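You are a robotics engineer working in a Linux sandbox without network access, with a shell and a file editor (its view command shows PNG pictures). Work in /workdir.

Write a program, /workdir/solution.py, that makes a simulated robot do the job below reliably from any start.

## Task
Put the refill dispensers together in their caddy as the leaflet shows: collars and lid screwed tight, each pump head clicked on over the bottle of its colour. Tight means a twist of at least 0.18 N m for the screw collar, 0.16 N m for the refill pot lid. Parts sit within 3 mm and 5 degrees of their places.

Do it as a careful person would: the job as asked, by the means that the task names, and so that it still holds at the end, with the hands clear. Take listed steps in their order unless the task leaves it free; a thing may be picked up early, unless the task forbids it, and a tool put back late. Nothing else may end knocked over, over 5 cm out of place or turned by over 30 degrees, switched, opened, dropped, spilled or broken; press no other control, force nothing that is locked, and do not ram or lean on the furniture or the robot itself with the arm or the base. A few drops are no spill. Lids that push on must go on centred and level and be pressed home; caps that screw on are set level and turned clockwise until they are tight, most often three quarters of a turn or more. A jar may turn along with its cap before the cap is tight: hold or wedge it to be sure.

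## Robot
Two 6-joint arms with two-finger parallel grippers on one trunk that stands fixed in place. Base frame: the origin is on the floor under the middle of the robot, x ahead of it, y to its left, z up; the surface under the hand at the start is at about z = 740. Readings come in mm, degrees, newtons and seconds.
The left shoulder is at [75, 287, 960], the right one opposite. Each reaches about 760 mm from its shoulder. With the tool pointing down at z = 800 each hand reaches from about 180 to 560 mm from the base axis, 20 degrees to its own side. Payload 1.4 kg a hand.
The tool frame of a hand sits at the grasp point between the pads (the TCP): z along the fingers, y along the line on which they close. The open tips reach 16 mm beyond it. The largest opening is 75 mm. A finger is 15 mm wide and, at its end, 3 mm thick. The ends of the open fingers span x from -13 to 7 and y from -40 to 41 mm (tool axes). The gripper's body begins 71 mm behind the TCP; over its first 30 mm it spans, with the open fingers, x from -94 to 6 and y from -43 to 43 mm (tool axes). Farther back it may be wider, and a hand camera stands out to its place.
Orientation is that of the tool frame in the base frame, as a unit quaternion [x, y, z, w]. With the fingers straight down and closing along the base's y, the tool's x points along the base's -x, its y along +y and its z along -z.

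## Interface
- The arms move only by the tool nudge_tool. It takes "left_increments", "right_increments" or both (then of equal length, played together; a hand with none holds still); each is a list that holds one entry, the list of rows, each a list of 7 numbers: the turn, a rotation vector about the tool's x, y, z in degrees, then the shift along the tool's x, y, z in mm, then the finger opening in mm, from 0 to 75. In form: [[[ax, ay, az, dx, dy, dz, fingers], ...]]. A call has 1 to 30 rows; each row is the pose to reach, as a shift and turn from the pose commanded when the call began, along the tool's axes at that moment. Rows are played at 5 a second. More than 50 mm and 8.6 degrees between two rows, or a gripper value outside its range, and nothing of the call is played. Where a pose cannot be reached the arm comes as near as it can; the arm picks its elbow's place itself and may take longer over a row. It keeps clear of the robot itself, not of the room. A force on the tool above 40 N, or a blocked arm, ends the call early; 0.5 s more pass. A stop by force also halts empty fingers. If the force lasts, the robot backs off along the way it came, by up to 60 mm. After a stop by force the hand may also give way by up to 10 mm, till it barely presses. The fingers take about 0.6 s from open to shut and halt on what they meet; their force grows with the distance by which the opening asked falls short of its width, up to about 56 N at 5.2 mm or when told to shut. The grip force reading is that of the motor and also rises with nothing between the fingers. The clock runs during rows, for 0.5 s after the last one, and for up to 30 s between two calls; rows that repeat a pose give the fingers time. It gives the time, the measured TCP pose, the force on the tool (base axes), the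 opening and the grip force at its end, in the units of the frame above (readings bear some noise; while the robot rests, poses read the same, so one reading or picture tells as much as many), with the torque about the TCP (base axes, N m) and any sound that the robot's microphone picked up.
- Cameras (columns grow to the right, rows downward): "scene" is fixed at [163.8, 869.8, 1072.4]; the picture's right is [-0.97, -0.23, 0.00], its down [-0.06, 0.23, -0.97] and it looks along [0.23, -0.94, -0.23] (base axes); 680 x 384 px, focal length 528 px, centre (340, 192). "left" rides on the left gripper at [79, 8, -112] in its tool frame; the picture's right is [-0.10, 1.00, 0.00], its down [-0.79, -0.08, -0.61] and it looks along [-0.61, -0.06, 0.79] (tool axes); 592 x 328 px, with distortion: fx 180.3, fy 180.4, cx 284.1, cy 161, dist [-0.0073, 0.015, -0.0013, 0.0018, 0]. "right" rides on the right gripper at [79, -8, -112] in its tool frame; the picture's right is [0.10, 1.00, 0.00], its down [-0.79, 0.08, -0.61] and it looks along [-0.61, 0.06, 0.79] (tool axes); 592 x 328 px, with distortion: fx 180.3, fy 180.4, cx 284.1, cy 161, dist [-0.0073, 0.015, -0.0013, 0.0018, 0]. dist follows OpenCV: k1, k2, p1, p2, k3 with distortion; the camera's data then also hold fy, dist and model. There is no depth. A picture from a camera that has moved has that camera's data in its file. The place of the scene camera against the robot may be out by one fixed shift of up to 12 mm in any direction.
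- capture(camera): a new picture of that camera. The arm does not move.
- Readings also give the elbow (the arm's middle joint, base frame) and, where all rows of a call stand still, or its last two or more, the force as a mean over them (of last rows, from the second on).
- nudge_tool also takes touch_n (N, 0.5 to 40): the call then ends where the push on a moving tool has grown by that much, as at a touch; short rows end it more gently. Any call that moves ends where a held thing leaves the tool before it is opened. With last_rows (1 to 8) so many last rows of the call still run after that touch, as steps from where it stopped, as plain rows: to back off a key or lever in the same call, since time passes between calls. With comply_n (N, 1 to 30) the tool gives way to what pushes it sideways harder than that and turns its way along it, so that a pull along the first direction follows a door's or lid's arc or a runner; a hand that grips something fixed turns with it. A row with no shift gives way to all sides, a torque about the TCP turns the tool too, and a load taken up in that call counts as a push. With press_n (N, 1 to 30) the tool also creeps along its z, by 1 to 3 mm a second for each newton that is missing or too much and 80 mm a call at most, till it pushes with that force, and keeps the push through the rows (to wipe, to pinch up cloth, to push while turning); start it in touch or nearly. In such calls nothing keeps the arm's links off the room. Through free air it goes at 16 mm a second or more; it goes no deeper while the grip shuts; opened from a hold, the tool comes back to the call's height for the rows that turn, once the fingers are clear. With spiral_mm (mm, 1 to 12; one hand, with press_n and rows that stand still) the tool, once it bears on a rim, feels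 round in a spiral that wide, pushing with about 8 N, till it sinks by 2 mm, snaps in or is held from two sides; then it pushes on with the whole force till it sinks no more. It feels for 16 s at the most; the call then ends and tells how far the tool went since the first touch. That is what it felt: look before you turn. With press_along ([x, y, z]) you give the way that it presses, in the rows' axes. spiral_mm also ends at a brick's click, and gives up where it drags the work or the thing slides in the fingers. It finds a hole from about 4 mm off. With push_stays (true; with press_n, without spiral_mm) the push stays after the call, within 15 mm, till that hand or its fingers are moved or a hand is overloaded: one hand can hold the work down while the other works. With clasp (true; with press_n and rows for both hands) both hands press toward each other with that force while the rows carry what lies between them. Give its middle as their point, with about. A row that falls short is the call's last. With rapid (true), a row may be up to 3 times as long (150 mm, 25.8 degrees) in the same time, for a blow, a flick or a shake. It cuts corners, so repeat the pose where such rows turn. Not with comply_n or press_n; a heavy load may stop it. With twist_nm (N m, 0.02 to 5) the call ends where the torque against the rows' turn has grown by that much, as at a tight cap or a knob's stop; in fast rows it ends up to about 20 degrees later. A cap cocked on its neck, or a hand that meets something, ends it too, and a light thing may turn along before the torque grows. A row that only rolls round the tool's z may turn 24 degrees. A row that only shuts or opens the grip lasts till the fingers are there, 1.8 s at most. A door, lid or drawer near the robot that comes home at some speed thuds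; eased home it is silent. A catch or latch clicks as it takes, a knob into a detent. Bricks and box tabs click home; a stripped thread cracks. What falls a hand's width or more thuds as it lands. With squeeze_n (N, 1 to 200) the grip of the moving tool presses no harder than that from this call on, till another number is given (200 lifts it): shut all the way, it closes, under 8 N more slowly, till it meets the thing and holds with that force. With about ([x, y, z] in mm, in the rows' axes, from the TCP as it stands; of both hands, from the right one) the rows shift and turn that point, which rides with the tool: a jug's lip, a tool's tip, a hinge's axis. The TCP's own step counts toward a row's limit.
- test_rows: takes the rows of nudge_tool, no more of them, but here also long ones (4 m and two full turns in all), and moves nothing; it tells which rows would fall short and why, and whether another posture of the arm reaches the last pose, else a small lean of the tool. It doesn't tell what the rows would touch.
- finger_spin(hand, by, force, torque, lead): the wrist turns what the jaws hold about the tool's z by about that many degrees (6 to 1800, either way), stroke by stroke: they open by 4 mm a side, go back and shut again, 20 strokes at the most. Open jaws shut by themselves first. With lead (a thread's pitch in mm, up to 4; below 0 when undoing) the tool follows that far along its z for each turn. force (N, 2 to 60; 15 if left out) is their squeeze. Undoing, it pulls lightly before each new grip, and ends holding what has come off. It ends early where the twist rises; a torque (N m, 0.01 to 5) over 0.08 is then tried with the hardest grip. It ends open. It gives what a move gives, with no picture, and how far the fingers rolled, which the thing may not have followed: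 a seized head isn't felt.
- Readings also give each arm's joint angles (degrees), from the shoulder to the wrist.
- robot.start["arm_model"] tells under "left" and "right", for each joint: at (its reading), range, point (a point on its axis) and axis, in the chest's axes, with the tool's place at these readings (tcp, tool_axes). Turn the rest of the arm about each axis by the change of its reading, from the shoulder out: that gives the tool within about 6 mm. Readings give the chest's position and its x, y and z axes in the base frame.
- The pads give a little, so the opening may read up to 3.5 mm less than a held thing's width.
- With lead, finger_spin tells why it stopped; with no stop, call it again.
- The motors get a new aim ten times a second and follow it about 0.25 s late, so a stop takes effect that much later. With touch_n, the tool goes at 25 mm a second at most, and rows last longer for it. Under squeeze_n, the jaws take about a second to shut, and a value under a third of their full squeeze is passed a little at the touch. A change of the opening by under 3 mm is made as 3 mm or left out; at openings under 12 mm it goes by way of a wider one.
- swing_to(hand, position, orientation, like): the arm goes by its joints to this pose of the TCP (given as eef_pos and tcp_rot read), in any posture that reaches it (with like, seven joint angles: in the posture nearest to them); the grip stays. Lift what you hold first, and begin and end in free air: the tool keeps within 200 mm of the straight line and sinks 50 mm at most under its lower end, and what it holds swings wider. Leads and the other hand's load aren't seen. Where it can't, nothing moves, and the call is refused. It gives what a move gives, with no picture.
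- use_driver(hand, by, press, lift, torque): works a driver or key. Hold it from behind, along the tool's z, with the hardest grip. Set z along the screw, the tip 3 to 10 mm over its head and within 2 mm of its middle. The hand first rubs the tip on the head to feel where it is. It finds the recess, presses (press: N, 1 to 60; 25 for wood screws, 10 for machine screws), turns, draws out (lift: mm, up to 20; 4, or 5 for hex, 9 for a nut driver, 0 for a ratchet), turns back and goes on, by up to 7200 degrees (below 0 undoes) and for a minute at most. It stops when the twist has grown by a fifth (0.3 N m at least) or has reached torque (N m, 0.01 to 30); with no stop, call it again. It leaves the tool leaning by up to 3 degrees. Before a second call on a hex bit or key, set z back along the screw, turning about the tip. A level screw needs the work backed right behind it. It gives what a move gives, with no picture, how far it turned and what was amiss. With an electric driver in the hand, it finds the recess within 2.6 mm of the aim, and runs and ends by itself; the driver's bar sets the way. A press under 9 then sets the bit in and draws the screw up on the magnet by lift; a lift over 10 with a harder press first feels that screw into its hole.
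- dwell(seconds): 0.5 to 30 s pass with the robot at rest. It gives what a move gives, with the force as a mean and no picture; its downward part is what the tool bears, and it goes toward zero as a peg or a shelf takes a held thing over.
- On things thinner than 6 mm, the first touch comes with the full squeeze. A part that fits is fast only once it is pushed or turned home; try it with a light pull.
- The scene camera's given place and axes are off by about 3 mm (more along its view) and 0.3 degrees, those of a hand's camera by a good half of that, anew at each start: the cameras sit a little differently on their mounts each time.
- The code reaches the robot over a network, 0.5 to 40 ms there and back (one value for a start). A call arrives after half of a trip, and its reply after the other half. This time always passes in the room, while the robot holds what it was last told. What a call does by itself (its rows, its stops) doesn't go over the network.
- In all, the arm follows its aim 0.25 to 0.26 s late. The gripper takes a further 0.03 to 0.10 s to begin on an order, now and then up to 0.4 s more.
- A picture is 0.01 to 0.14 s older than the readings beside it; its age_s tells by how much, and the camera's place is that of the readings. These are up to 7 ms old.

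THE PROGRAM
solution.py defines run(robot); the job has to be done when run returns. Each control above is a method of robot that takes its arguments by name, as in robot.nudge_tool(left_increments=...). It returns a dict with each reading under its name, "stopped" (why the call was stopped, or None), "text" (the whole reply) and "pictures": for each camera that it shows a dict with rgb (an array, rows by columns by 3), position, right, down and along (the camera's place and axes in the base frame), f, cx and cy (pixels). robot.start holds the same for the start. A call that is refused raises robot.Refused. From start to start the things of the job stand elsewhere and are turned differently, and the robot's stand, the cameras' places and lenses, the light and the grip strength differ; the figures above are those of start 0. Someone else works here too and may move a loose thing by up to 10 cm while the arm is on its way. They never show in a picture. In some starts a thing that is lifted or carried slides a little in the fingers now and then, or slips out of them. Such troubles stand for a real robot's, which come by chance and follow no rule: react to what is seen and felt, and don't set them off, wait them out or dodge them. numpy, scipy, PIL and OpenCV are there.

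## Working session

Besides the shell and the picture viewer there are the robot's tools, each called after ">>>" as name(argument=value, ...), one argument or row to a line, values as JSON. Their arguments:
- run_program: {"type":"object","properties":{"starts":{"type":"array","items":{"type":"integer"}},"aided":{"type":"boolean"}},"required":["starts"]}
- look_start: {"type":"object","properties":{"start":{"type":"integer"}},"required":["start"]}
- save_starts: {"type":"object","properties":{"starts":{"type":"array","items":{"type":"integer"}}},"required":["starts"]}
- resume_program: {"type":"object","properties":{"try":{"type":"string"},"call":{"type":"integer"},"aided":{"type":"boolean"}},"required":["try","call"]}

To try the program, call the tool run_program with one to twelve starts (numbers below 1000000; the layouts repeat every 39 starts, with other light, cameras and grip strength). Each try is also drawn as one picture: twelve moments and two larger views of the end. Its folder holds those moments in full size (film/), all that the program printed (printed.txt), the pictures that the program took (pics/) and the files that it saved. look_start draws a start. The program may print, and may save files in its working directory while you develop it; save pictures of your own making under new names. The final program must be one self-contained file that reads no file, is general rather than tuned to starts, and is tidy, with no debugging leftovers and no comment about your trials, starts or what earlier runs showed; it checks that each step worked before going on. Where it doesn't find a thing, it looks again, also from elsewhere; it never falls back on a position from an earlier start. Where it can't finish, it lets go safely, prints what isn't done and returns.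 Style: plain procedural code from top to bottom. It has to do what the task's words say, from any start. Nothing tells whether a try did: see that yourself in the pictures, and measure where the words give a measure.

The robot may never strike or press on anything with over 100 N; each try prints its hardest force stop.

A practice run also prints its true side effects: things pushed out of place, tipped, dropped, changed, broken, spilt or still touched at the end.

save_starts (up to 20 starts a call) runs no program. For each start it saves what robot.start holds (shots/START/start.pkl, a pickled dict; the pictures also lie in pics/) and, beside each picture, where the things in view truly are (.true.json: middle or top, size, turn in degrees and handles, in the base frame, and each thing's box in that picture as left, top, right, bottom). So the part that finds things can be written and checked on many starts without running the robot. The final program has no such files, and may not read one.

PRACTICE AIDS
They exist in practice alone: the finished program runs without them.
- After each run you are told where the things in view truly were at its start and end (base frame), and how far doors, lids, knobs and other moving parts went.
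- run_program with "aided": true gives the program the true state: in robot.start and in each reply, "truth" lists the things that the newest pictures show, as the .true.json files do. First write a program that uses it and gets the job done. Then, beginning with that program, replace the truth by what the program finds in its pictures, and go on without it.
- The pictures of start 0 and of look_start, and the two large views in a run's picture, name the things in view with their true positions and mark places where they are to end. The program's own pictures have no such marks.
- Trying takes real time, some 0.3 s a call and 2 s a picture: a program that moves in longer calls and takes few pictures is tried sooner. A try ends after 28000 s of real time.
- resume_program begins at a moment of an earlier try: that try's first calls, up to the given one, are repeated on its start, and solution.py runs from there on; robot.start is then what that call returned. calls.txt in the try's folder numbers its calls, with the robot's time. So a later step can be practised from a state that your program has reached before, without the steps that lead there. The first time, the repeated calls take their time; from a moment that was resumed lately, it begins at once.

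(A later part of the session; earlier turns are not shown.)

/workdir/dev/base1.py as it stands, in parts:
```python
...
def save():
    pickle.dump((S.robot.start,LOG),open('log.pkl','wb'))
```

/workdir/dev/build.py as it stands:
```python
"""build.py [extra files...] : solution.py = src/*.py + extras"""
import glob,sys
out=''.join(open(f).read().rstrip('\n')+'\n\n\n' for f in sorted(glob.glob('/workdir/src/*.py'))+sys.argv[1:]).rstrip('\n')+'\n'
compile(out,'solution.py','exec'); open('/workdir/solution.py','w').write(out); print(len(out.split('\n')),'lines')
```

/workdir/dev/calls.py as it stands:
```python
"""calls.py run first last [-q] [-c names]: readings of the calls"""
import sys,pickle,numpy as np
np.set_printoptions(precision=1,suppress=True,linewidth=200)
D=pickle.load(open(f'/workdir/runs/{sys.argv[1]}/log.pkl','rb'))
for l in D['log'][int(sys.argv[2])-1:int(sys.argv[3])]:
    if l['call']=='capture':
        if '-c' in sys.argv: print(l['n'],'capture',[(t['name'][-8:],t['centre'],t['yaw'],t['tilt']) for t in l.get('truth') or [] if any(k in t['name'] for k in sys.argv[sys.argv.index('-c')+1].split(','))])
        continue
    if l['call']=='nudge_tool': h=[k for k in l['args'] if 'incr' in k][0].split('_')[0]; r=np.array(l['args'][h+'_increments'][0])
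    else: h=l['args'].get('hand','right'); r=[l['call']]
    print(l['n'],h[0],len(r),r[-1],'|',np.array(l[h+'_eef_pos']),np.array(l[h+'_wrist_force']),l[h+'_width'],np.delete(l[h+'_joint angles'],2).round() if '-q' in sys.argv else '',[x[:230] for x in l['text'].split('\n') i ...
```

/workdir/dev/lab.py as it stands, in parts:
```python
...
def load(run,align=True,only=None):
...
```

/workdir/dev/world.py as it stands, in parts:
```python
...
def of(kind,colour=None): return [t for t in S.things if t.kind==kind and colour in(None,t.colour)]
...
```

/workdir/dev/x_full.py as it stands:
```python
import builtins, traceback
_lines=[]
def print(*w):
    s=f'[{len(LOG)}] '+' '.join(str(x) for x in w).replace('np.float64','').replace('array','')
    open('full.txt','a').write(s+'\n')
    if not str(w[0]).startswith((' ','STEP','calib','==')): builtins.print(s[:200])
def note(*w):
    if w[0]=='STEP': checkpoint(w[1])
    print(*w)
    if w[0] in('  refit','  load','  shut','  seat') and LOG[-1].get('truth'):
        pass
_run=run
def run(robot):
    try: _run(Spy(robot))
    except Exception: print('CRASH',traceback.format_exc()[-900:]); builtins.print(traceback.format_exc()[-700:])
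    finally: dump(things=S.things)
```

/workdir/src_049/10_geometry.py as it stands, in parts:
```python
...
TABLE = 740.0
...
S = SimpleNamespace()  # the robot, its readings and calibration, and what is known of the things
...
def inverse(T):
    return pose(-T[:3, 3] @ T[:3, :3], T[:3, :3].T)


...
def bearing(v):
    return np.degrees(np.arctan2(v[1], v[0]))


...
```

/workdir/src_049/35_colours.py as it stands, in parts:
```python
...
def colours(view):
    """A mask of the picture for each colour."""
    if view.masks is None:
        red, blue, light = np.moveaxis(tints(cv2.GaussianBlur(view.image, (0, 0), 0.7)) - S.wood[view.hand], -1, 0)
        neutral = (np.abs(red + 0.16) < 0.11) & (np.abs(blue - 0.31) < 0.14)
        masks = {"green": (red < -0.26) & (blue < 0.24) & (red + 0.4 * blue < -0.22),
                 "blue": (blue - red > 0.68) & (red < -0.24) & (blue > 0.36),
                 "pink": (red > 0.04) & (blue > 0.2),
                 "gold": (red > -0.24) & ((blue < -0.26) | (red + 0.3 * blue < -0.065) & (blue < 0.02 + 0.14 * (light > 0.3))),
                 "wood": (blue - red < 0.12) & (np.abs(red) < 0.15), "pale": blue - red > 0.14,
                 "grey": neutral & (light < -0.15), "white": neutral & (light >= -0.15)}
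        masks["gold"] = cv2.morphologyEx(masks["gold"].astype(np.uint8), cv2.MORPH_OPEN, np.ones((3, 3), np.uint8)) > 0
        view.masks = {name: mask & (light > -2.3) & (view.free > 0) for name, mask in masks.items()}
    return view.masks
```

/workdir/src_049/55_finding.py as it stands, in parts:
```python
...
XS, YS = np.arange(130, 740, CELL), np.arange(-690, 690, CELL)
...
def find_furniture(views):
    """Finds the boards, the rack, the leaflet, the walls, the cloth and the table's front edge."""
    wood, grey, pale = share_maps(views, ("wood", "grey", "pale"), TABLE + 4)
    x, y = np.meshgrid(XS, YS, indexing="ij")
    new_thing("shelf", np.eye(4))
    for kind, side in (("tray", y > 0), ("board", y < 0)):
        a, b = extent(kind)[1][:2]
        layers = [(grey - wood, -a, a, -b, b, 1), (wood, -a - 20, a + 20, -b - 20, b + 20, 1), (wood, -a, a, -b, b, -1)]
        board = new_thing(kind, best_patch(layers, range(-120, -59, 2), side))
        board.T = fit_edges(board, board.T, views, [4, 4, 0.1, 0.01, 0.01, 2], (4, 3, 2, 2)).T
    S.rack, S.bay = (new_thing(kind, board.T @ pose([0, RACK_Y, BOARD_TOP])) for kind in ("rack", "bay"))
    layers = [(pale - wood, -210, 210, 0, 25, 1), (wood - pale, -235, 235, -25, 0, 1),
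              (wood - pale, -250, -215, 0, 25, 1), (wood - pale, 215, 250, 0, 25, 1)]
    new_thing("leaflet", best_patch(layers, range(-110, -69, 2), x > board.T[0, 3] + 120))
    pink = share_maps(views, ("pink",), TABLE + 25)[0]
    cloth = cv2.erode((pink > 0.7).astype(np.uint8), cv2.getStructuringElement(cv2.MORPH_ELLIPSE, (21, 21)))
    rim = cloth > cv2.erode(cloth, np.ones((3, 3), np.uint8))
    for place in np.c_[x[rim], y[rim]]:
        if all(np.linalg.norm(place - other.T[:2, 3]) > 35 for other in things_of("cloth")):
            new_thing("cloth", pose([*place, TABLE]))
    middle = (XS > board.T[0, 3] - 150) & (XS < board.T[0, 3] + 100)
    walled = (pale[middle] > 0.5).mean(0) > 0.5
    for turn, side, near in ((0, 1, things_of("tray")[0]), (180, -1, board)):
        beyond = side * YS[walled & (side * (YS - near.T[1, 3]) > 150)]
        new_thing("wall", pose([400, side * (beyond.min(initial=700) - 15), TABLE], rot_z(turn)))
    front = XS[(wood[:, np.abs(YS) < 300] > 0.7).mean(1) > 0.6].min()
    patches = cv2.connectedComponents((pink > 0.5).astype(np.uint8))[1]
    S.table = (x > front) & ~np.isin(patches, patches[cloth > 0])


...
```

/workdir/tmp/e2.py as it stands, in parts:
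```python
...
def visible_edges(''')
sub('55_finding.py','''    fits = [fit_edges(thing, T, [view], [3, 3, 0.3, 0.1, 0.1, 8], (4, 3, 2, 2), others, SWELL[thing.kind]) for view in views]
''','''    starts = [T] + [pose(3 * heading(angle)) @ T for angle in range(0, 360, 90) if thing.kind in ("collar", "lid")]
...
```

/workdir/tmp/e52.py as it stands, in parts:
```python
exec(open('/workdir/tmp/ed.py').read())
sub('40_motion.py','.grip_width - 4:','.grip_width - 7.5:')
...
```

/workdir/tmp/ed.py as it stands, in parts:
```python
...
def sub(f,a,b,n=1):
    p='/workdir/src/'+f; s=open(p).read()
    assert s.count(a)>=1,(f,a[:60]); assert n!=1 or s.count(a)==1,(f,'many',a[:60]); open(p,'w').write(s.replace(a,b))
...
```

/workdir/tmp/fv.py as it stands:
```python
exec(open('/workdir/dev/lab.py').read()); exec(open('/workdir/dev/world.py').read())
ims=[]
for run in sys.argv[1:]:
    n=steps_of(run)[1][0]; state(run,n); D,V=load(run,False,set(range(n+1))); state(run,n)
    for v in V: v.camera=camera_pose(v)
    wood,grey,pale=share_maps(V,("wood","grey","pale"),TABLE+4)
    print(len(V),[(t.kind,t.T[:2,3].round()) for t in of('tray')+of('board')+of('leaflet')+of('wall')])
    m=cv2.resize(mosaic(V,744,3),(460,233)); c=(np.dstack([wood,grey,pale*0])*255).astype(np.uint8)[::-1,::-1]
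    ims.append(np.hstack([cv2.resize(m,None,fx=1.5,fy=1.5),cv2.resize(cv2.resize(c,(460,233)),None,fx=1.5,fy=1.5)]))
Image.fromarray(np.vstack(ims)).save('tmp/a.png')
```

```bash
cd /workdir; export OMP_NUM_THREADS=1 OPENBLAS_NUM_THREADS=1; rm -f tmp/a.png; python3 tmp/fv.py 051_start88 >/dev/null; cat > tmp/fm.py <<'E'
exec(open('/workdir/tmp/fu.py').read().split("if __name__")[0])
top=np.array(Image.open('tmp/a.png'))[:,:690]; ims=[]
for r in ['051_start88','038_start29','038_start25']:
    d=pickle.load(open(f'cache/maps_{r}.pkl','rb')); wood,grey,pale=d['maps'].astype(np.float32)
    ims.append(cv2.resize((np.dstack([wood,pale,d['pink'].astype(np.float32)])*255).astype(np.uint8)[::-1,::-1],top.shape[1::-1]))
Image.fromarray(np.vstack([np.hstack([top,ims[0]]),np.hstack(ims[1:])])).save('tmp/a.png')
E
python3 tmp/fm.py
```

```text
(no output)
```

View /workdir/tmp/a.png

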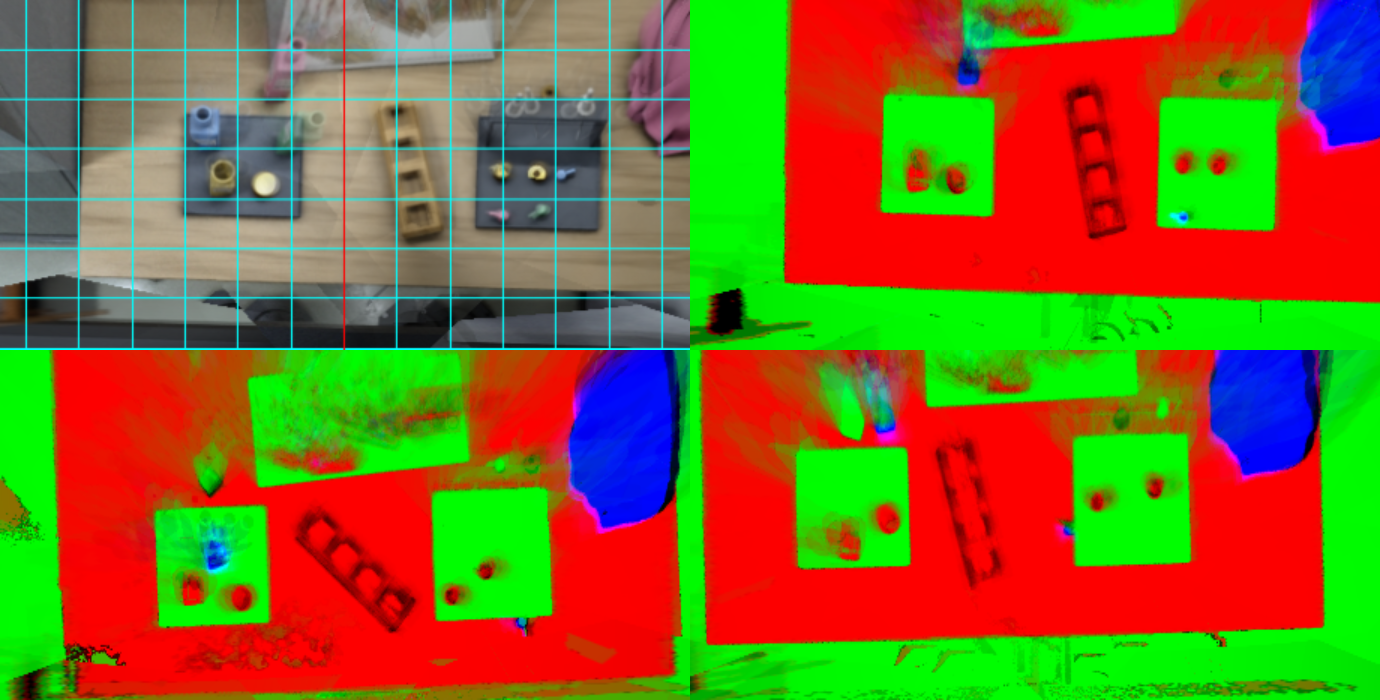

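```bash
cd /workdir; export OMP_NUM_THREADS=1 OPENBLAS_NUM_THREADS=1; cat > tmp/e53.py <<'E'
exec(open('/workdir/tmp/ed.py').read())
sub('55_finding.py','''    wood, grey, pale = share_maps(views, ("wood", "grey", "pale"), TABLE + 4)''','''    wood, pale = share_maps(views, ("wood", "pale"), TABLE + 4)''')
sub('55_finding.py','''        layers = [(grey - wood, -a, a, -b, b, 1), (wood, -a - 20, a + 20, -b - 20, b + 20, 1), (wood, -a, a, -b, b, -1)]''','''        layers = [(pale - wood, -a, a, -b, b, 3), (wood - pale, -a - 25, a + 25, -b - 25, b + 25, 2)]''')
sub('35_colours.py','''        neutral = (np.abs(red + 0.16) < 0.11) & (np.abs(blue - 0.31) < 0.14)
''','')
sub('35_colours.py','''"grey": neutral & (light < -0.15), "white": neutral & (light >= -0.15)}''','''"white": (np.abs(red + 0.16) < 0.11) & (np.abs(blue - 0.31) < 0.14) & (light > -0.15)}''')
E
python3 tmp/e53.py; cat > tmp/fn.py <<'E'
exec(open('/workdir/tmp/fu.py').read().split("if __name__")[0])
out=[]
for f in sorted(glob.glob('cache/maps_*'))[int(sys.argv[1])::2]:
    d=pickle.load(open(f,'rb')); wood,grey,pale=d['maps'].astype(np.float32); pink=d['pink'].astype(np.float32); B=inverse(d['A'])
    share_maps=lambda v,names,z:(wood,pale) if len(names)==2 else (pink,)
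    fit_edges=lambda th,T,*a:SimpleNamespace(T=T)
    S.things=[]; find_furniture([]); g=lambda k:[B@t.T for t in of(k)]; b=g('board')[0]; t=g('tray')[0]; lf=g('leaflet')[0]
    old=[T for k,T in d['things'] if k=='tray'][0]
    front=XS[S.table.any(1)].min()
    out.append([*(t-b)[:2,3],*(lf-b)[:2,3],bearing(lf[:,0]),*[T[1,3]-b[1,3] for T in g('wall')],front-b[0,3]])
    if np.linalg.norm(old[:2,3]-of('tray')[0].T[:2,3])>10: print(f,'changed')
print(np.min(out,0).round(),np.max(out,0).round())
E
python3 tmp/fn.py 0 & python3 tmp/fn.py 1; wait; grep -n "slipped" -B14 -A6 runs/051_start88/full.txt | cut -c1-200
```

```text
cache/maps_051_start85.pkl changed
[ -12.  535.  144.  170.  -97.  826. -378. -236.] [  31.  573.  217.  349.  -81.  857. -315. -170.]
cache/maps_051_start86.pkl changed
cache/maps_051_start88.pkl changed
[  -9.  525.  147.  170. -103.  825. -384. -228.] [  17.  573.  218.  345.  -81.  857. -315. -172.]
405-[624]   refit collar 43 1.0 0.009 [-0.32 -0.71  0.84  0.49 -0.02 -0.  ]
406-[624]   seat True [-0.32 -0.71  0.84  0.49 -0.02 -0.  ]
407-[624] == checkpoint 624 a collar on the pink bottle 74
408-[624] STEP a collar on the pink bottle
409-[627]   find collar gold [(0.88, 0.89, [605.0, -385.0], 0), (0.56, 0.84, [595.0, -382.0], 90), (0.45, 0.89, [605.0, -385.0], 180)]
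410-[627]  plan collar gold [ 604.91 -385.44  748.5 ] 0 48 5 29 [((7.5), 'right', (240, (30.0), 0), (315, (30.0), 0), ([315.02,  29.  , 837.22]), 0)]
411-[629]   refit collar 75 0.91 0.021 [ 1.94 -0.35  0.03  0.    0.    0.  ]
412-[629]   refit collar 75 0.91 0.021 [-0.    0.02  0.02  0.    0.    0.  ]
413-[631]   refit collar 75 0.93 0.021 [-0.42  0.05  0.02  0.01  0.01  0.  ]
414-[631]   refit collar 150 0.89 0.022 [ 0.31 -0.1  -0.07  0.01  0.01  0.  ]
415-[635]   refit collar 48 0.81 0.048 [ 1.96 -3.8   0.33  0.    0.    0.  ]
416-[635]   shut 30.2 [-3.36  0.73  2.46 -0.02 -0.06  0.17]
417-[637]   load collar 48 0.95 0.044 [ 0.02 -0.02  0.05 -0.02 -0.02 -0.  ] 30.2
418-[639]   aim here [-0.22 -0.34 -0.72 -0.06  0.08  0.02] 0.0
419:[639] a collar on the pink bottle: it has slipped
420-[644]   refit caddy 323 0.8 0.0 [-1.23  0.62  0.03  0.04 -0.01 -0.11]
421-[646]   find collar gold []
422-[646]   find collar gold []
423-[650]   find collar gold [(0.82, 0.87, [681.0, -393.0], 180), (0.69, 0.87, [680.0, -394.0], 0), (0.77, 0.86, [666.0, -394.0], 90)]
424-[654]   find collar gold [(0.89, 0.95, [680.0, -394.0], 180), (0.64, 0.95, [681.0, -394.0], 0), (0.71, 0.87, [665.0, -393.0], 90)]
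425-[654]  plan collar gold [ 680.19 -393.78  748.5 ] 180 43 1 29 [((30.1), 'right', (270, (-135.0), 0), (90, (-127.5), 0), ([ 420. , -186.5,  755. ]), 90)]
```

```bash
cd /workdir; python3 dev/calls.py 051_start88 631 639 -q | cut -c1-330; awk -F'[][]' '$2>=735 && $2<=775' runs/051_start79/full.txt | cut -c1-200
```

```text
632 r 7 [ 0.   0.1  0.   6.  -1.  10.3 47. ] | [ 621.1 -369.1  767. ] [-0.2  0.4  0.9] 46.8 [ -3.  70.  45.  49. 117.  64.] 
633 r 2 [-0.  -0.   0.  -0.9  0.5 -1.2 47. ] | [ 622.  -369.3  767.5] [-5.5 -1.   0.6] 46.8 [ -3.  70.  45.  49. 117.  64.] 
634 r 2 [-0.3  0.  -0.1 -3.1  0.2 -2.6  0. ] | [ 620.6 -369.6  765.7] [ 6.  -0.3 -1. ] 30.2 [ -3.  70.  46.  48. 117.  64.] 
636 r 5 [  0.    0.   -0.  -12.7   1.6 -21.4   0. ] | [ 621.4 -369.3  788.6] [-2.  -0.8 -0.9] 30.2 [ -3.  68.  43.  52. 117.  64.] 
638 r 30 [ -53.4    4.9  -87.9  308.4 -103.6 -367.8    0. ] | [ 585.  -282.5  933.7] [-3.2 -0.4 -0.3] 0.0 [  6.  51.  43.  68. 114.  56.] ['heard: thud', 'stopped in row 17 (right hand): the held thing left the tool; the commanded pose is now the measured one']
639 r 1 swing_to | [ 584.8 -282.9  933. ] [3.4 0.9 1.1] 0.0 [  6.  51.  44.  68. 114.  56.] 
[737]   refit caddy 412 0.76 0.002 [ 0.42 -0.62  0.2   0.05 -0.01  0.13]
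[737]   refit bottle 70 0.89 0.009 [-0.69 -0.   -0.01 -0.01  0.01 -0.22]
[737]   refit head 70 0.87 -0.022 [ 0.08 -0.03  1.02  0.04  0.22  1.03]
[737]   seat True [ 0.08 -0.03  1.02  0.04  0.22  1.03]
[737] == checkpoint 737 the lid on the pot 134
[737] STEP the lid on the pot
[740]   find lid gold [(0.87, 0.87, [434.0, 294.0], 0), (0.41, 0.87, [433.0, 294.0], 180)]
[740]  plan lid gold [433.66 293.58 756.  ] 0 -5 177 24 [((1.3), 'left', (0, (0.0), 0), (315, (0.0), 0), ([314.26, 113.48, 799.59]), 1)]
[742]   refit lid 53 0.86 -0.002 [-0.83  0.29 -0.    0.01 -0.    0.  ]
[742]   refit lid 53 0.87 -0.001 [-0.01  0.   -0.    0.01 -0.    0.  ]
[744]   refit lid 53 0.6 0.001 [0.31 0.11 0.   0.   0.   0.  ]
[744]   refit lid 106 0.72 -0.003 [-0.17  0.03  0.04  0.01 -0.    0.  ]
[750]   refit lid 28 0.72 -0.003 [ 0.94 -0.45  0.06 -0.    0.    0.  ]
[750]   shut 42.6 [ 1.4  -0.37 -0.25  0.04  0.11 -0.12]
[752]   load lid 28 0.87 -0.006 [-0.02 -0.15 -0.   -0.01  0.    0.  ] 42.6
[754]   refit caddy 262 0.58 0.002 [ 1.   -0.07  0.14 -0.03  0.01 -0.21]
[756]   load lid 28 0.92 -0.008 [-0.15  0.02 -0.06 -0.01  0.02 -0.  ] 42.6
[756]   refit caddy 199 0.58 -0.001 [ 0.96  0.95 -0.13 -0.03 -0.04  0.34]
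[756]   refit pot 58 0.54 0.007 [ 0.51  0.83  0.05 -0.02 -0.   -0.49]
[760]   load lid 28 0.84 -0.01 [-0.08  0.03 -0.02 -0.01  0.01 -0.  ] 42.6
[760]   refit caddy 188 0.53 0.0 [-0.99 -1.36  0.05 -0.01 -0.04 -0.21]
[760]   refit pot 58 0.56 -0.014 [-0.67  0.18 -0.05  0.   -0.01  0.48]
[760] the lid on the pot: the caddy is not where it was
[764]   load lid 28 0.89 -0.006 [ 0.02 -0.11  0.02 -0.   -0.    0.  ] 42.6
[770]   refit caddy 279 0.72 0.002 [-1.83 -1.08  0.14 -0.    0.01 -0.26]
[772]   find lid gold [(0.88, 0.87, [437.0, 253.0], 0), (0.4, 0.87, [438.0, 251.0], 180)]
[772]  plan lid gold [436.83 252.5  756.  ] 0 -1 179 24 [((1.4), 'left', (0, (-7.5), 0), (300, (-7.5), 0), ([314.58, 113.33, 799.65]), 0)]
[774]   refit lid 52 0.88 -0.0 [-2.02  0.27 -0.    0.   -0.    0.  ]
[774]   refit lid 52 0.9 0.0 [-0.01  0.01  0.    0.   -0.    0.  ]
```

```bash
cd /workdir; python3 dev/build.py dev/dbg.py dev/x_full.py
```

```text
2360 lines
```

>>> run_program(
  starts=[92,95,97,98,99,100,101,102,103,105,107,109],
)

```text
start 92: the program ran to its end; ended at 1529 s after 780 calls; force stops 0; side effects: none; picture: runs/052_start92/film.png
truly, at the start (base frame, mm): bottle caddy middle [420.0, 107.0, 755.0], turned 138.0 degrees; cleanser dispenser middle [549.0, 410.0, 787.0], turned -66.0 degrees; pump insert middle [480.0, -85.0, 812.0], turned -90.0 degrees; toner dispenser middle [460.0, 465.0, 795.0], turned -90.0 degrees; pump insert middle [480.0, -155.0, 812.0], turned -90.0 degrees; lotion dispenser middle [557.0, 304.0, 787.0], turned 89.0 degrees; pump insert middle [480.0, -225.0, 812.0], turned -90.0 degrees; refill pot middle [369.0, 407.0, 776.0], turned 128.0 degrees; screw collar middle [346.0, -93.0, 756.0], turned 129.0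 degrees; pump head middle [436.0, -125.0, 757.0], turned -78.0 degrees; screw collar middle [570.0, -124.0, 748.0], turned -89.0 degrees; pump head middle [347.0, -225.0, 757.0], turned -90.0 degrees; screw collar middle [410.0, -176.0, 756.0], turned 6.0 degrees; pump head middle [376.0, -275.0, 749.0], turned -175.0 degrees; refill pot lid middle [367.0, 325.0, 756.0], turned 79.0 degrees; bottle board middle [415.0, 400.0, 745.0], turned -90.0 degrees
truly, at the end (base frame, mm): bottle caddy middle [305.0, 111.0, 755.0], turned 91.0 degrees; cleanser dispenser middle [306.0, 19.0, 795.0], turned -179.0 degrees; pump insert middle [306.0, 142.0, 816.0], turned -81.0 degrees; toner dispenser middle [306.0, 80.0, 795.0], turned -180.0 degrees; pump insert middle [305.0, 80.0, 816.0], turned -72.0 degrees; lotion dispenser middle [305.0, 142.0, 795.0], turned -1.0 degrees; pump insert middle [306.0, 18.0, 816.0], turned -89.0 degrees; refill pot middle [304.0, 204.0, 776.0], turned 89.0 degrees; screw collar middle [306.0, 19.0, 838.0], turned 87.0 degrees; pump head middle [314.0, 18.0, 871.0], turned 91.0 degrees; screw collar middle [305.0, 142.0, 838.0], turned -178.0 degrees; pump head middle [314.0, 80.0, 871.0], turned 90.0 degrees; screw collar middle [306.0, 80.0, 838.0], turned 28.0 degrees; pump head middle [314.0, 142.0, 871.0], turned 89.0 degrees; refill pot lid middle [304.0, 204.0, 801.0], turned -106.0 degrees; bottle board middle [415.0, 400.0, 745.0], turned -90.0 degrees
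[780] All done.

start 95: the program ran to its end; ended at 1588 s after 836 calls; force stops 0; side effects: none; picture: runs/052_start95/film.png
truly, at the start (base frame, mm): bottle caddy middle [445.0, -93.0, 755.0], turned -93.0 degrees; cleanser dispenser middle [510.0, 135.0, 795.0], turned -90.0 degrees; pump insert middle [530.0, -285.0, 812.0], turned -90.0 degrees; toner dispenser middle [510.0, 265.0, 795.0], turned -90.0 degrees; pump insert middle [530.0, -355.0, 812.0], turned -90.0 degrees; lotion dispenser middle [501.0, 189.0, 795.0], turned 5.0 degrees; pump insert middle [530.0, -425.0, 812.0], turned -90.0 degrees; refill pot middle [618.0, 143.0, 768.0], turned -145.0 degrees; screw collar middle [590.0, -486.0, 748.0], turned 2.0 degrees; pump head middle [450.0, -371.0, 757.0], turned 116.0 degrees; screw collar middle [610.0, -376.0, 748.0], turned -154.0 degrees; pump head middle [392.0, -410.0, 757.0], turned -152.0 degrees; screw collar middle [460.0, -425.0, 756.0], turned -90.0 degrees; pump head middle [382.0, -323.0, 757.0], turned 178.0 degrees; refill pot lid middle [410.0, 168.0, 756.0], turned 54.0 degrees; pump board middle [465.0, -355.0, 789.0], turned -90.0 degrees
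truly, at the end (base frame, mm): bottle caddy middle [324.0, -49.0, 755.0], turned 78.0 degrees; cleanser dispenser middle [304.0, -140.0, 795.0], turned -12.0 degrees; pump insert middle [304.0, -139.0, 816.0], turned -90.0 degrees; toner dispenser middle [317.0, -79.0, 795.0], turned 167.0 degrees; pump insert middle [317.0, -80.0, 816.0], turned -81.0 degrees; lotion dispenser middle [331.0, -18.0, 795.0], turned -103.0 degrees; pump insert middle [331.0, -19.0, 816.0], turned -75.0 degrees; refill pot middle [344.0, 42.0, 776.0], turned 166.0 degrees; screw collar middle [317.0, -79.0, 838.0], turned 12.0 degrees; pump head middle [312.0, -141.0, 871.0], turned 79.0 degrees; screw collar middle [331.0, -18.0, 838.0], turned -175.0 degrees; pump head middle [325.0, -81.0, 871.0], turned 77.0 degrees; screw collar middle [304.0, -140.0, 838.0], turned 158.0 degrees; pump head middle [339.0, -21.0, 871.0], turned 78.0 degrees; refill pot lid middle [344.0, 42.0, 801.0], turned -69.0 degrees; pump board middle [465.0, -355.0, 789.0], turned -90.0 degrees
[168] the green bottle into its pocket: there is no free way
[170] getting clear: there is no place to put it
[399] a collar on the green bottle: it is not where it was
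[836] All done.

start 97: the program ran to its end; ended at 1607 s after 849 calls; force stops 0; side effects: none; picture: runs/052_start97/film.png
truly, at the start (base frame, mm): bottle caddy middle [447.0, 84.0, 755.0], turned -3.0 degrees; cleanser dispenser middle [510.0, 285.0, 795.0], turned -90.0 degrees; pump insert middle [519.0, -139.0, 812.0], turned -87.0 degrees; toner dispenser middle [510.0, 415.0, 795.0], turned -90.0 degrees; pump insert middle [523.0, -209.0, 812.0], turned -87.0 degrees; lotion dispenser middle [510.0, 350.0, 795.0], turned -90.0 degrees; pump insert middle [526.0, -279.0, 812.0], turned -87.0 degrees; refill pot middle [450.0, 294.0, 776.0], turned -80.0 degrees; screw collar middle [449.0, -143.0, 756.0], turned -87.0 degrees; pump head middle [396.0, -242.0, 757.0], turned -4.0 degrees; screw collar middle [448.0, -242.0, 756.0], turned -57.0 degrees; pump head middle [422.0, -312.0, 757.0], turned 47.0 degrees; screw collar middle [604.0, -246.0, 748.0], turned -162.0 degrees; pump head middle [490.0, -79.0, 749.0], turned -100.0 degrees; refill pot lid middle [621.0, 357.0, 748.0], turned -82.0 degrees; bottle board middle [465.0, 350.0, 745.0], turned -90.0 degrees
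truly, at the end (base frame, mm): bottle caddy middle [313.0, 50.0, 755.0], turned 90.0 degrees; cleanser dispenser middle [313.0, -44.0, 795.0], turned -1.0 degrees; pump insert middle [313.0, -43.0, 816.0], turned -93.0 degrees; toner dispenser middle [313.0, 19.0, 795.0], turned 89.0 degrees; pump insert middle [313.0, 19.0, 816.0], turned -78.0 degrees; lotion dispenser middle [313.0, 81.0, 795.0], turned 179.0 degrees; pump insert middle [313.0, 81.0, 816.0], turned -60.0 degrees; refill pot middle [313.0, 143.0, 776.0], turned -91.0 degrees; screw collar middle [313.0, 19.0, 838.0], turned 129.0 degrees; pump head middle [322.0, -43.0, 871.0], turned 91.0 degrees; screw collar middle [313.0, -44.0, 838.0], turned -172.0 degrees; screw collar middle [313.0, 81.0, 838.0], turned -167.0 degrees; pump head middle [322.0, 81.0, 871.0], turned 91.0 degrees; refill pot lid middle [313.0, 143.0, 801.0], turned 17.0 degrees; bottle board middle [465.0, 350.0, 745.0], turned -90.0 degrees; pump board middle [458.0, -212.0, 789.0], turned -87.0 degrees
[849] All done.

start 98: the program ran to its end; ended at 1453 s after 736 calls; force stops 0; side effects: none; picture: runs/052_start98/film.png
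truly, at the start (base frame, mm): bottle caddy middle [359.0, 68.0, 755.0], turned -24.0 degrees; cleanser dispenser middle [409.0, 249.0, 795.0], turned -89.0 degrees; pump insert middle [430.0, -185.0, 812.0], turned -90.0 degrees; toner dispenser middle [357.0, 377.0, 795.0], turned -131.0 degrees; pump insert middle [430.0, -255.0, 812.0], turned -90.0 degrees; lotion dispenser middle [520.0, 339.0, 787.0], turned 140.0 degrees; pump insert middle [430.0, -325.0, 812.0], turned -90.0 degrees; refill pot middle [491.0, 214.0, 768.0], turned 163.0 degrees; screw collar middle [360.0, -185.0, 756.0], turned -90.0 degrees; pump head middle [296.0, -255.0, 757.0], turned -90.0 degrees; screw collar middle [378.0, -243.0, 756.0], turned 59.0 degrees; pump head middle [334.0, -326.0, 757.0], turned -152.0 degrees; screw collar middle [524.0, -250.0, 748.0], turned -7.0 degrees; pump head middle [296.0, -185.0, 757.0], turned -90.0 degrees; refill pot lid middle [341.0, 303.0, 756.0], turned 176.0 degrees; bottle board middle [364.0, 313.0, 745.0], turned -89.0 degrees
truly, at the end (base frame, mm): bottle caddy middle [317.0, 28.0, 755.0], turned 91.0 degrees; cleanser dispenser middle [319.0, -66.0, 795.0], turned -89.0 degrees; pump insert middle [316.0, 59.0, 816.0], turned -88.0 degrees; toner dispenser middle [318.0, -4.0, 795.0], turned 91.0 degrees; pump insert middle [317.0, -3.0, 816.0], turned -92.0 degrees; lotion dispenser middle [316.0, 59.0, 795.0], turned 90.0 degrees; pump insert middle [319.0, -65.0, 816.0], turned -73.0 degrees; refill pot middle [315.0, 121.0, 776.0], turned -90.0 degrees; screw collar middle [319.0, -66.0, 838.0], turned 134.0 degrees; pump head middle [328.0, -65.0, 871.0], turned 90.0 degrees; screw collar middle [318.0, -4.0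, 838.0], turned -110.0 degrees; pump head middle [326.0, -3.0, 871.0], turned 91.0 degrees; screw collar middle [316.0, 59.0, 838.0], turned -8.0 degrees; pump head middle [324.0, 59.0, 871.0], turned 90.0 degrees; refill pot lid middle [315.0, 121.0, 801.0], turned 44.0 degrees; bottle board middle [364.0, 313.0, 745.0], turned -89.0 degrees
[736] All done.

start 99: the program ran to its end; ended at 1524 s after 802 calls; force stops 0; side effects: none; picture: runs/052_start99/film.png
truly, at the start (base frame, mm): bottle caddy middle [350.0, 92.0, 755.0], turned 165.0 degrees; cleanser dispenser middle [339.0, 269.0, 795.0], turned -93.0 degrees; pump insert middle [414.0, -139.0, 812.0], turned -86.0 degrees; toner dispenser middle [385.0, 427.0, 795.0], turned 70.0 degrees; pump insert middle [419.0, -208.0, 812.0], turned -86.0 degrees; lotion dispenser middle [493.0, 310.0, 787.0], turned -110.0 degrees; pump insert middle [425.0, -278.0, 812.0], turned -86.0 degrees; refill pot middle [320.0, 390.0, 776.0], turned -90.0 degrees; screw collar middle [344.0, -144.0, 756.0], turned -86.0 degrees; pump head middle [308.0, -315.0, 757.0], turned 15.0 degrees; screw collar middle [352.0, -195.0, 756.0], turned -2.0 degrees; pump head middle [374.0, -273.0, 757.0], turned -40.0 degrees; screw collar middle [507.0, -302.0, 748.0], turned -150.0 degrees; pump head middle [281.0, -84.0, 749.0], turned 33.0 degrees; refill pot lid middle [323.0, 333.0, 756.0], turned -173.0 degrees; refill set leaflet middle [611.0, 40.0, 873.0], turned -88.0 degrees
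truly, at the end (base frame, mm): bottle caddy middle [336.0, 58.0, 755.0], turned 100.0 degrees; cleanser dispenser middle [352.0, -33.0, 795.0], turned -81.0 degrees; pump insert middle [353.0, -33.0, 816.0], turned -78.0 degrees; toner dispenser middle [342.0, 28.0, 795.0], turned 9.0 degrees; pump insert middle [342.0, 28.0, 816.0], turned -68.0 degrees; lotion dispenser middle [331.0, 89.0, 795.0], turned 99.0 degrees; pump insert middle [331.0, 89.0, 816.0], turned -54.0 degrees; refill pot middle [320.0, 150.0, 776.0], turned 8.0 degrees; screw collar middle [352.0, -33.0, 838.0], turned 129.0 degrees; pump head middle [362.0, -32.0, 871.0], turned 100.0 degrees; screw collar middle [342.0, 28.0, 838.0], turned -172.0 degrees; pump head middle [350.0, 29.0, 871.0], turned 101.0 degrees; screw collar middle [331.0, 89.0, 838.0], turned -165.0 degrees; pump head middle [340.0, 90.0, 871.0], turned 100.0 degrees; refill pot lid middle [320.0, 150.0, 801.0], turned 61.0 degrees; bottle board middle [365.0, 350.0, 745.0], turned -90.0 degrees
[802] All done.

start 100: the program ran to its end; ended at 1539 s after 768 calls; force stops 0; side effects: none; picture: runs/052_start100/film.png
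truly, at the start (base frame, mm): bottle caddy middle [396.0, 5.0, 755.0], turned -35.0 degrees; cleanser dispenser middle [477.0, 191.0, 795.0], turned -90.0 degrees; pump insert middle [480.0, -235.0, 812.0], turned -90.0 degrees; toner dispenser middle [460.0, 315.0, 795.0], turned -90.0 degrees; pump insert middle [480.0, -305.0, 812.0], turned -90.0 degrees; lotion dispenser middle [460.0, 250.0, 795.0], turned -90.0 degrees; pump insert middle [480.0, -375.0, 812.0], turned -90.0 degrees; refill pot middle [563.0, 273.0, 768.0], turned 13.0 degrees; screw collar middle [410.0, -235.0, 756.0], turned -90.0 degrees; pump head middle [335.0, -280.0, 757.0], turned 176.0 degrees; screw collar middle [568.0, -266.0, 748.0], turned 167.0 degrees; pump head middle [346.0, -375.0, 757.0], turned -90.0 degrees; screw collar middle [421.0, -348.0, 756.0], turned 176.0 degrees; pump head middle [391.0, -179.0, 749.0], turned -91.0 degrees; refill pot lid middle [372.0, 182.0, 756.0], turned 119.0 degrees; bottle board middle [415.0, 250.0, 745.0], turned -90.0 degrees
truly, at the end (base frame, mm): bottle caddy middle [313.0, -19.0, 755.0], turned 88.0 degrees; cleanser dispenser middle [309.0, -112.0, 795.0], turned -3.0 degrees; pump insert middle [310.0, -112.0, 816.0], turned -96.0 degrees; toner dispenser middle [312.0, -51.0, 795.0], turned 87.0 degrees; pump insert middle [312.0, -51.0, 816.0], turned -84.0 degrees; lotion dispenser middle [314.0, 12.0, 795.0], turned 176.0 degrees; pump insert middle [314.0, 11.0, 816.0], turned -65.0 degrees; refill pot middle [317.0, 74.0, 776.0], turned 86.0 degrees; screw collar middle [309.0, -112.0, 838.0], turned 117.0 degrees; pump head middle [318.0, -112.0, 871.0], turned 86.0 degrees; screw collar middle [314.0, 12.0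, 838.0], turned -120.0 degrees; pump head middle [320.0, -51.0, 871.0], turned 88.0 degrees; screw collar middle [312.0, -51.0, 838.0], turned -119.0 degrees; pump head middle [323.0, 11.0, 871.0], turned 91.0 degrees; refill pot lid middle [317.0, 74.0, 801.0], turned -14.0 degrees; pump board middle [415.0, -305.0, 789.0], turned -90.0 degrees
[474] a collar on the pink bottle: it is not where it was
[768] All done.

start 101: the program ran to its end; ended at 1560 s after 807 calls; force stops 0; side effects: none; picture: runs/052_start101/film.png
truly, at the start (base frame, mm): bottle caddy middle [476.0, 42.0, 755.0], turned 23.0 degrees; cleanser dispenser middle [501.0, 290.0, 795.0], turned 23.0 degrees; pump insert middle [530.0, -135.0, 812.0], turned -90.0 degrees; toner dispenser middle [512.0, 429.0, 795.0], turned -90.0 degrees; pump insert middle [530.0, -205.0, 812.0], turned -90.0 degrees; lotion dispenser middle [576.0, 220.0, 787.0], turned -137.0 degrees; pump insert middle [530.0, -275.0, 812.0], turned -90.0 degrees; refill pot middle [408.0, 349.0, 776.0], turned 118.0 degrees; screw collar middle [484.0, -139.0, 756.0], turned -49.0 degrees; pump head middle [396.0, -205.0, 757.0], turned -90.0 degrees; screw collar middle [460.0, -205.0, 756.0], turned -90.0 degrees; pump head middle [628.0, -289.0, 749.0], turned 82.0 degrees; screw collar middle [467.0, -300.0, 756.0], turned -127.0 degrees; pump head middle [396.0, -135.0, 757.0], turned -90.0 degrees; refill pot lid middle [589.0, 388.0, 748.0], turned 49.0 degrees; bottle board middle [467.0, 365.0, 745.0], turned -90.0 degrees
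truly, at the end (base frame, mm): bottle caddy middle [310.0, -15.0, 755.0], turned 78.0 degrees; cleanser dispenser middle [292.0, -107.0, 795.0], turned -12.0 degrees; pump insert middle [292.0, -106.0, 816.0], turned -103.0 degrees; toner dispenser middle [304.0, -46.0, 795.0], turned 167.0 degrees; pump insert middle [305.0, -45.0, 816.0], turned -108.0 degrees; lotion dispenser middle [316.0, 15.0, 795.0], turned 168.0 degrees; pump insert middle [316.0, 15.0, 816.0], turned -89.0 degrees; refill pot middle [329.0, 76.0, 776.0], turned 78.0 degrees; screw collar middle [316.0, 15.0, 838.0], turned -52.0 degrees; pump head middle [300.0, -108.0, 871.0], turned 78.0 degrees; screw collar middle [292.0, -107.0, 838.0], turned 124.0 degrees; pump head middle [313.0, -47.0, 871.0], turned 79.0 degrees; screw collar middle [304.0, -46.0, 838.0], turned -68.0 degrees; pump head middle [325.0, 14.0, 871.0], turned 78.0 degrees; refill pot lid middle [329.0, 76.0, 801.0], turned -97.0 degrees; bottle board middle [466.0, 365.0, 745.0], turned -90.0 degrees
[807] All done.

start 102: the program ran to its end; ended at 1518 s after 794 calls; force stops 0; side effects: none; picture: runs/052_start102/film.png
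truly, at the start (base frame, mm): bottle caddy middle [412.0, -67.0, 755.0], turned 124.0 degrees; cleanser dispenser middle [436.0, 154.0, 795.0], turned -6.0 degrees; pump insert middle [480.0, -285.0, 812.0], turned -90.0 degrees; toner dispenser middle [445.0, 283.0, 795.0], turned 100.0 degrees; pump insert middle [480.0, -355.0, 812.0], turned -90.0 degrees; lotion dispenser middle [554.0, 216.0, 787.0], turned 97.0 degrees; pump insert middle [480.0, -425.0, 812.0], turned -90.0 degrees; refill pot middle [370.0, 240.0, 776.0], turned -90.0 degrees; screw collar middle [423.0, -273.0, 756.0], turned 171.0 degrees; pump head middle [560.0, -363.0, 749.0], turned -15.0 degrees; screw collar middle [352.0, -371.0, 756.0], turned 10.0 degrees; pump head middle [347.0, -425.0, 757.0], turned -90.0 degrees; screw collar middle [420.0, -434.0, 756.0], turned -179.0 degrees; pump head middle [476.0, -226.0, 749.0], turned 120.0 degrees; refill pot lid middle [363.0, 117.0, 756.0], turned 155.0 degrees; pump board middle [415.0, -355.0, 789.0], turned -90.0 degrees
truly, at the end (base frame, mm): bottle caddy middle [319.0, -66.0, 755.0], turned 88.0 degrees; cleanser dispenser middle [316.0, -159.0, 795.0], turned -92.0 degrees; pump insert middle [316.0, -159.0, 816.0], turned -93.0 degrees; toner dispenser middle [318.0, -98.0, 795.0], turned -2.0 degrees; pump insert middle [318.0, -97.0, 816.0], turned -75.0 degrees; lotion dispenser middle [320.0, -35.0, 795.0], turned -3.0 degrees; pump insert middle [320.0, -35.0, 816.0], turned -66.0 degrees; refill pot middle [322.0, 27.0, 776.0], turned 177.0 degrees; screw collar middle [318.0, -98.0, 838.0], turned 23.0 degrees; pump head middle [325.0, -159.0, 871.0], turned 89.0 degrees; screw collar middle [316.0, -159.0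, 838.0], turned -18.0 degrees; pump head middle [326.0, -97.0, 871.0], turned 88.0 degrees; screw collar middle [320.0, -35.0, 838.0], turned -81.0 degrees; pump head middle [328.0, -35.0, 871.0], turned 88.0 degrees; refill pot lid middle [322.0, 27.0, 801.0], turned 110.0 degrees; pump board middle [415.0, -355.0, 789.0], turned -90.0 degrees
[794] All done.

start 103: the program ran to its end; ended at 1617 s after 828 calls; force stops 0; side effects: none; picture: runs/052_start103/film.png
truly, at the start (base frame, mm): bottle caddy middle [449.0, 114.0, 755.0], turned -165.0 degrees; cleanser dispenser middle [610.0, 347.0, 787.0], turned 163.0 degrees; pump insert middle [530.0, -135.0, 812.0], turned -90.0 degrees; toner dispenser middle [510.0, 415.0, 795.0], turned -90.0 degrees; pump insert middle [530.0, -205.0, 812.0], turned -90.0 degrees; lotion dispenser middle [618.0, 283.0, 787.0], turned -81.0 degrees; pump insert middle [530.0, -275.0, 812.0], turned -90.0 degrees; refill pot middle [395.0, 355.0, 776.0], turned -97.0 degrees; screw collar middle [460.0, -135.0, 756.0], turned -90.0 degrees; pump head middle [405.0, -284.0, 757.0], turned -113.0 degrees; screw collar middle [609.0, -190.0, 748.0], turned -85.0 degrees; screw collar middle [479.0, -251.0, 756.0], turned 87.0 degrees; pump head middle [423.0, -73.0, 749.0], turned 145.0 degrees; refill pot lid middle [439.0, 277.0, 756.0], turned -62.0 degrees; bottle board middle [465.0, 350.0, 745.0], turned -90.0 degrees; pump board middle [465.0, -205.0, 789.0], turned -90.0 degrees
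truly, at the end (base frame, mm): bottle caddy middle [335.0, 20.0, 755.0], turned 68.0 degrees; cleanser dispenser middle [300.0, -66.0, 795.0], turned 67.0 degrees; pump insert middle [300.0, -66.0, 816.0], turned -115.0 degrees; toner dispenser middle [323.0, -9.0, 795.0], turned -113.0 degrees; pump insert middle [323.0, -8.0, 816.0], turned -93.0 degrees; lotion dispenser middle [346.0, 49.0, 795.0], turned 158.0 degrees; pump insert middle [346.0, 49.0, 816.0], turned -81.0 degrees; refill pot middle [369.0, 107.0, 776.0], turned -113.0 degrees; screw collar middle [300.0, -66.0, 838.0], turned 109.0 degrees; pump head middle [308.0, -70.0, 871.0], turned 66.0 degrees; screw collar middle [346.0, 49.0, 838.0], turned -111.0 degrees; pump head middle [331.0, -11.0, 871.0], turned 68.0 degrees; screw collar middle [323.0, -9.0, 838.0], turned 98.0 degrees; pump head middle [354.0, 46.0, 871.0], turned 68.0 degrees; refill pot lid middle [369.0, 107.0, 801.0], turned -172.0 degrees; bottle board middle [465.0, 350.0, 745.0], turned -90.0 degrees
[62] the caddy to a handy place: it is not where it was
[828] All done.

start 105: the program ran to its end; ended at 1418 s after 744 calls; force stops 0; side effects: none; picture: runs/052_start105/film.png
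truly, at the start (base frame, mm): bottle caddy middle [477.0, -48.0, 755.0], turned 172.0 degrees; cleanser dispenser middle [624.0, 274.0, 787.0], turned -107.0 degrees; pump insert middle [530.0, -235.0, 812.0], turned -90.0 degrees; toner dispenser middle [525.0, 318.0, 795.0], turned -91.0 degrees; pump insert middle [530.0, -305.0, 812.0], turned -90.0 degrees; lotion dispenser middle [527.0, 224.0, 795.0], turned 9.0 degrees; pump insert middle [530.0, -375.0, 812.0], turned -90.0 degrees; refill pot middle [418.0, 277.0, 776.0], turned 171.0 degrees; screw collar middle [460.0, -235.0, 756.0], turned -90.0 degrees; pump head middle [611.0, -362.0, 749.0], turned 119.0 degrees; screw collar middle [429.0, -285.0, 756.0], turned -176.0 degrees; pump head middle [413.0, -342.0, 757.0], turned -132.0 degrees; screw collar middle [384.0, -397.0, 756.0], turned -45.0 degrees; pump head middle [496.0, -184.0, 749.0], turned 38.0 degrees; refill pot lid middle [433.0, 182.0, 756.0], turned -22.0 degrees; pump board middle [465.0, -305.0, 789.0], turned -90.0 degrees
truly, at the end (base frame, mm): bottle caddy middle [313.0, -21.0, 755.0], turned 89.0 degrees; cleanser dispenser middle [311.0, -114.0, 795.0], turned 178.0 degrees; pump insert middle [312.0, -113.0, 816.0], turned -90.0 degrees; toner dispenser middle [313.0, -52.0, 795.0], turned 178.0 degrees; pump insert middle [312.0, -51.0, 816.0], turned -74.0 degrees; lotion dispenser middle [314.0, 10.0, 795.0], turned -91.0 degrees; pump insert middle [314.0, 11.0, 816.0], turned -62.0 degrees; refill pot middle [315.0, 72.0, 776.0], turned -92.0 degrees; screw collar middle [314.0, 10.0, 838.0], turned -70.0 degrees; pump head middle [321.0, -113.0, 871.0], turned 89.0 degrees; screw collar middle [313.0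, -52.0, 838.0], turned 93.0 degrees; pump head middle [321.0, -52.0, 871.0], turned 88.0 degrees; screw collar middle [311.0, -114.0, 838.0], turned -49.0 degrees; pump head middle [323.0, 11.0, 871.0], turned 89.0 degrees; refill pot lid middle [315.0, 72.0, 801.0], turned -125.0 degrees; pump board middle [465.0, -305.0, 789.0], turned -90.0 degrees
[62] the caddy to a handy place: it is not where it was
[744] All done.

start 107: the program ran to its end; ended at 1527 s after 802 calls; force stops 0; side effects: none; picture: runs/052_start107/film.png
truly, at the start (base frame, mm): bottle caddy middle [351.0, -33.0, 755.0], turned -132.0 degrees; cleanser dispenser middle [510.0, 247.0, 787.0], turned 38.0 degrees; pump insert middle [430.0, -235.0, 812.0], turned -90.0 degrees; toner dispenser middle [410.0, 315.0, 795.0], turned -90.0 degrees; pump insert middle [430.0, -305.0, 812.0], turned -90.0 degrees; lotion dispenser middle [380.0, 243.0, 795.0], turned -170.0 degrees; pump insert middle [430.0, -375.0, 812.0], turned -90.0 degrees; refill pot middle [320.0, 290.0, 776.0], turned -90.0 degrees; screw collar middle [296.0, -221.0, 756.0], turned 101.0 degrees; pump head middle [519.0, -321.0, 749.0], turned 175.0 degrees; screw collar middle [522.0, -390.0, 748.0], turned -4.0 degrees; pump head middle [349.0, -384.0, 757.0], turned -112.0 degrees; screw collar middle [337.0, -291.0, 756.0], turned -119.0 degrees; pump head middle [238.0, -363.0, 749.0], turned -73.0 degrees; refill pot lid middle [307.0, 192.0, 756.0], turned -17.0 degrees; bottle board middle [365.0, 250.0, 745.0], turned -90.0 degrees
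truly, at the end (base frame, mm): bottle caddy middle [308.0, -27.0, 755.0], turned 87.0 degrees; cleanser dispenser middle [304.0, -120.0, 795.0], turned -3.0 degrees; pump insert middle [304.0, -120.0, 816.0], turned -104.0 degrees; toner dispenser middle [307.0, -59.0, 795.0], turned -94.0 degrees; pump insert middle [307.0, -58.0, 816.0], turned -82.0 degrees; lotion dispenser middle [309.0, 3.0, 795.0], turned 88.0 degrees; pump insert middle [309.0, 3.0, 816.0], turned -73.0 degrees; refill pot middle [312.0, 65.0, 776.0], turned 176.0 degrees; screw collar middle [304.0, -120.0, 838.0], turned 143.0 degrees; pump head middle [313.0, -120.0, 871.0], turned 87.0 degrees; screw collar middle [309.0, 3.0, 838.0], turned -26.0 degrees; pump head middle [315.0, -58.0, 871.0], turned 88.0 degrees; screw collar middle [307.0, -59.0, 838.0], turned 136.0 degrees; pump head middle [317.0, 2.0, 871.0], turned 85.0 degrees; refill pot lid middle [312.0, 65.0, 801.0], turned -144.0 degrees; pump board middle [365.0, -305.0, 789.0], turned -90.0 degrees
[802] All done.

start 109: the program ran to its end; ended at 1594 s after 836 calls; force stops 0; side effects: none; picture: runs/052_start109/film.png
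truly, at the start (base frame, mm): bottle caddy middle [404.0, 190.0, 755.0], turned 159.0 degrees; cleanser dispenser middle [394.0, 441.0, 795.0], turned 106.0 degrees; pump insert middle [480.0, -85.0, 812.0], turned -90.0 degrees; toner dispenser middle [460.0, 465.0, 795.0], turned -90.0 degrees; pump insert middle [480.0, -155.0, 812.0], turned -90.0 degrees; lotion dispenser middle [485.0, 366.0, 795.0], turned -69.0 degrees; pump insert middle [480.0, -225.0, 812.0], turned -90.0 degrees; refill pot middle [575.0, 396.0, 768.0], turned 133.0 degrees; screw collar middle [410.0, -85.0, 756.0], turned -90.0 degrees; pump head middle [347.0, -155.0, 757.0], turned -90.0 degrees; screw collar middle [334.0, -247.0, 756.0], turned 66.0 degrees; pump head middle [567.0, -231.0, 749.0], turned -139.0 degrees; screw collar middle [566.0, -128.0, 748.0], turned 13.0 degrees; pump head middle [520.0, -282.0, 749.0], turned -98.0 degrees; refill pot lid middle [382.0, 329.0, 756.0], turned -120.0 degrees; bottle board middle [415.0, 400.0, 745.0], turned -90.0 degrees
truly, at the end (base frame, mm): bottle caddy middle [298.0, 109.0, 755.0], turned 90.0 degrees; cleanser dispenser middle [298.0, 16.0, 795.0], turned 89.0 degrees; pump insert middle [298.0, 139.0, 816.0], turned -79.0 degrees; toner dispenser middle [297.0, 78.0, 795.0], turned -90.0 degrees; lotion dispenser middle [297.0, 140.0, 795.0], turned 179.0 degrees; pump insert middle [298.0, 15.0, 816.0], turned -91.0 degrees; refill pot middle [298.0, 202.0, 776.0], turned 178.0 degrees; screw collar middle [297.0, 78.0, 838.0], turned -65.0 degrees; pump head middle [306.0, 15.0, 871.0], turned 91.0 degrees; screw collar middle [298.0, 16.0, 838.0], turned 39.0 degrees; pump head middle [307.0, 78.0, 871.0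], turned 89.0 degrees; screw collar middle [297.0, 140.0, 838.0], turned -107.0 degrees; pump head middle [306.0, 139.0, 871.0], turned 89.0 degrees; refill pot lid middle [298.0, 202.0, 801.0], turned 64.0 degrees; bottle board middle [415.0, 400.0, 745.0], turned -90.0 degrees; pump board middle [415.0, -155.0, 789.0], turned -90.0 degrees
[836] All done.
```

```bash
cd /workdir; cp -r src src_052; ls runs/052_start97/film | head -20; ls tmp/*.png | head -50; ls start0/pics
```

```text
00_0s.png
01_34s.png
02_97s.png
03_177s.png
04_251s.png
05_387s.png
06_531s.png
07_816s.png
08_959s.png
09_1136s.png
10_1405s.png
11_1607s.png
tmp/a.png
tmp/b.png
tmp/m0.png
tmp/m18.png
tmp/m27.png
tmp/m36.png
tmp/m9.png
tmp/mask.png
tmp/med_left.png
tmp/med_right.png
000_left.json
000_left.png
000_right.json
000_right.png
000_scene.json
000_scene.png
```

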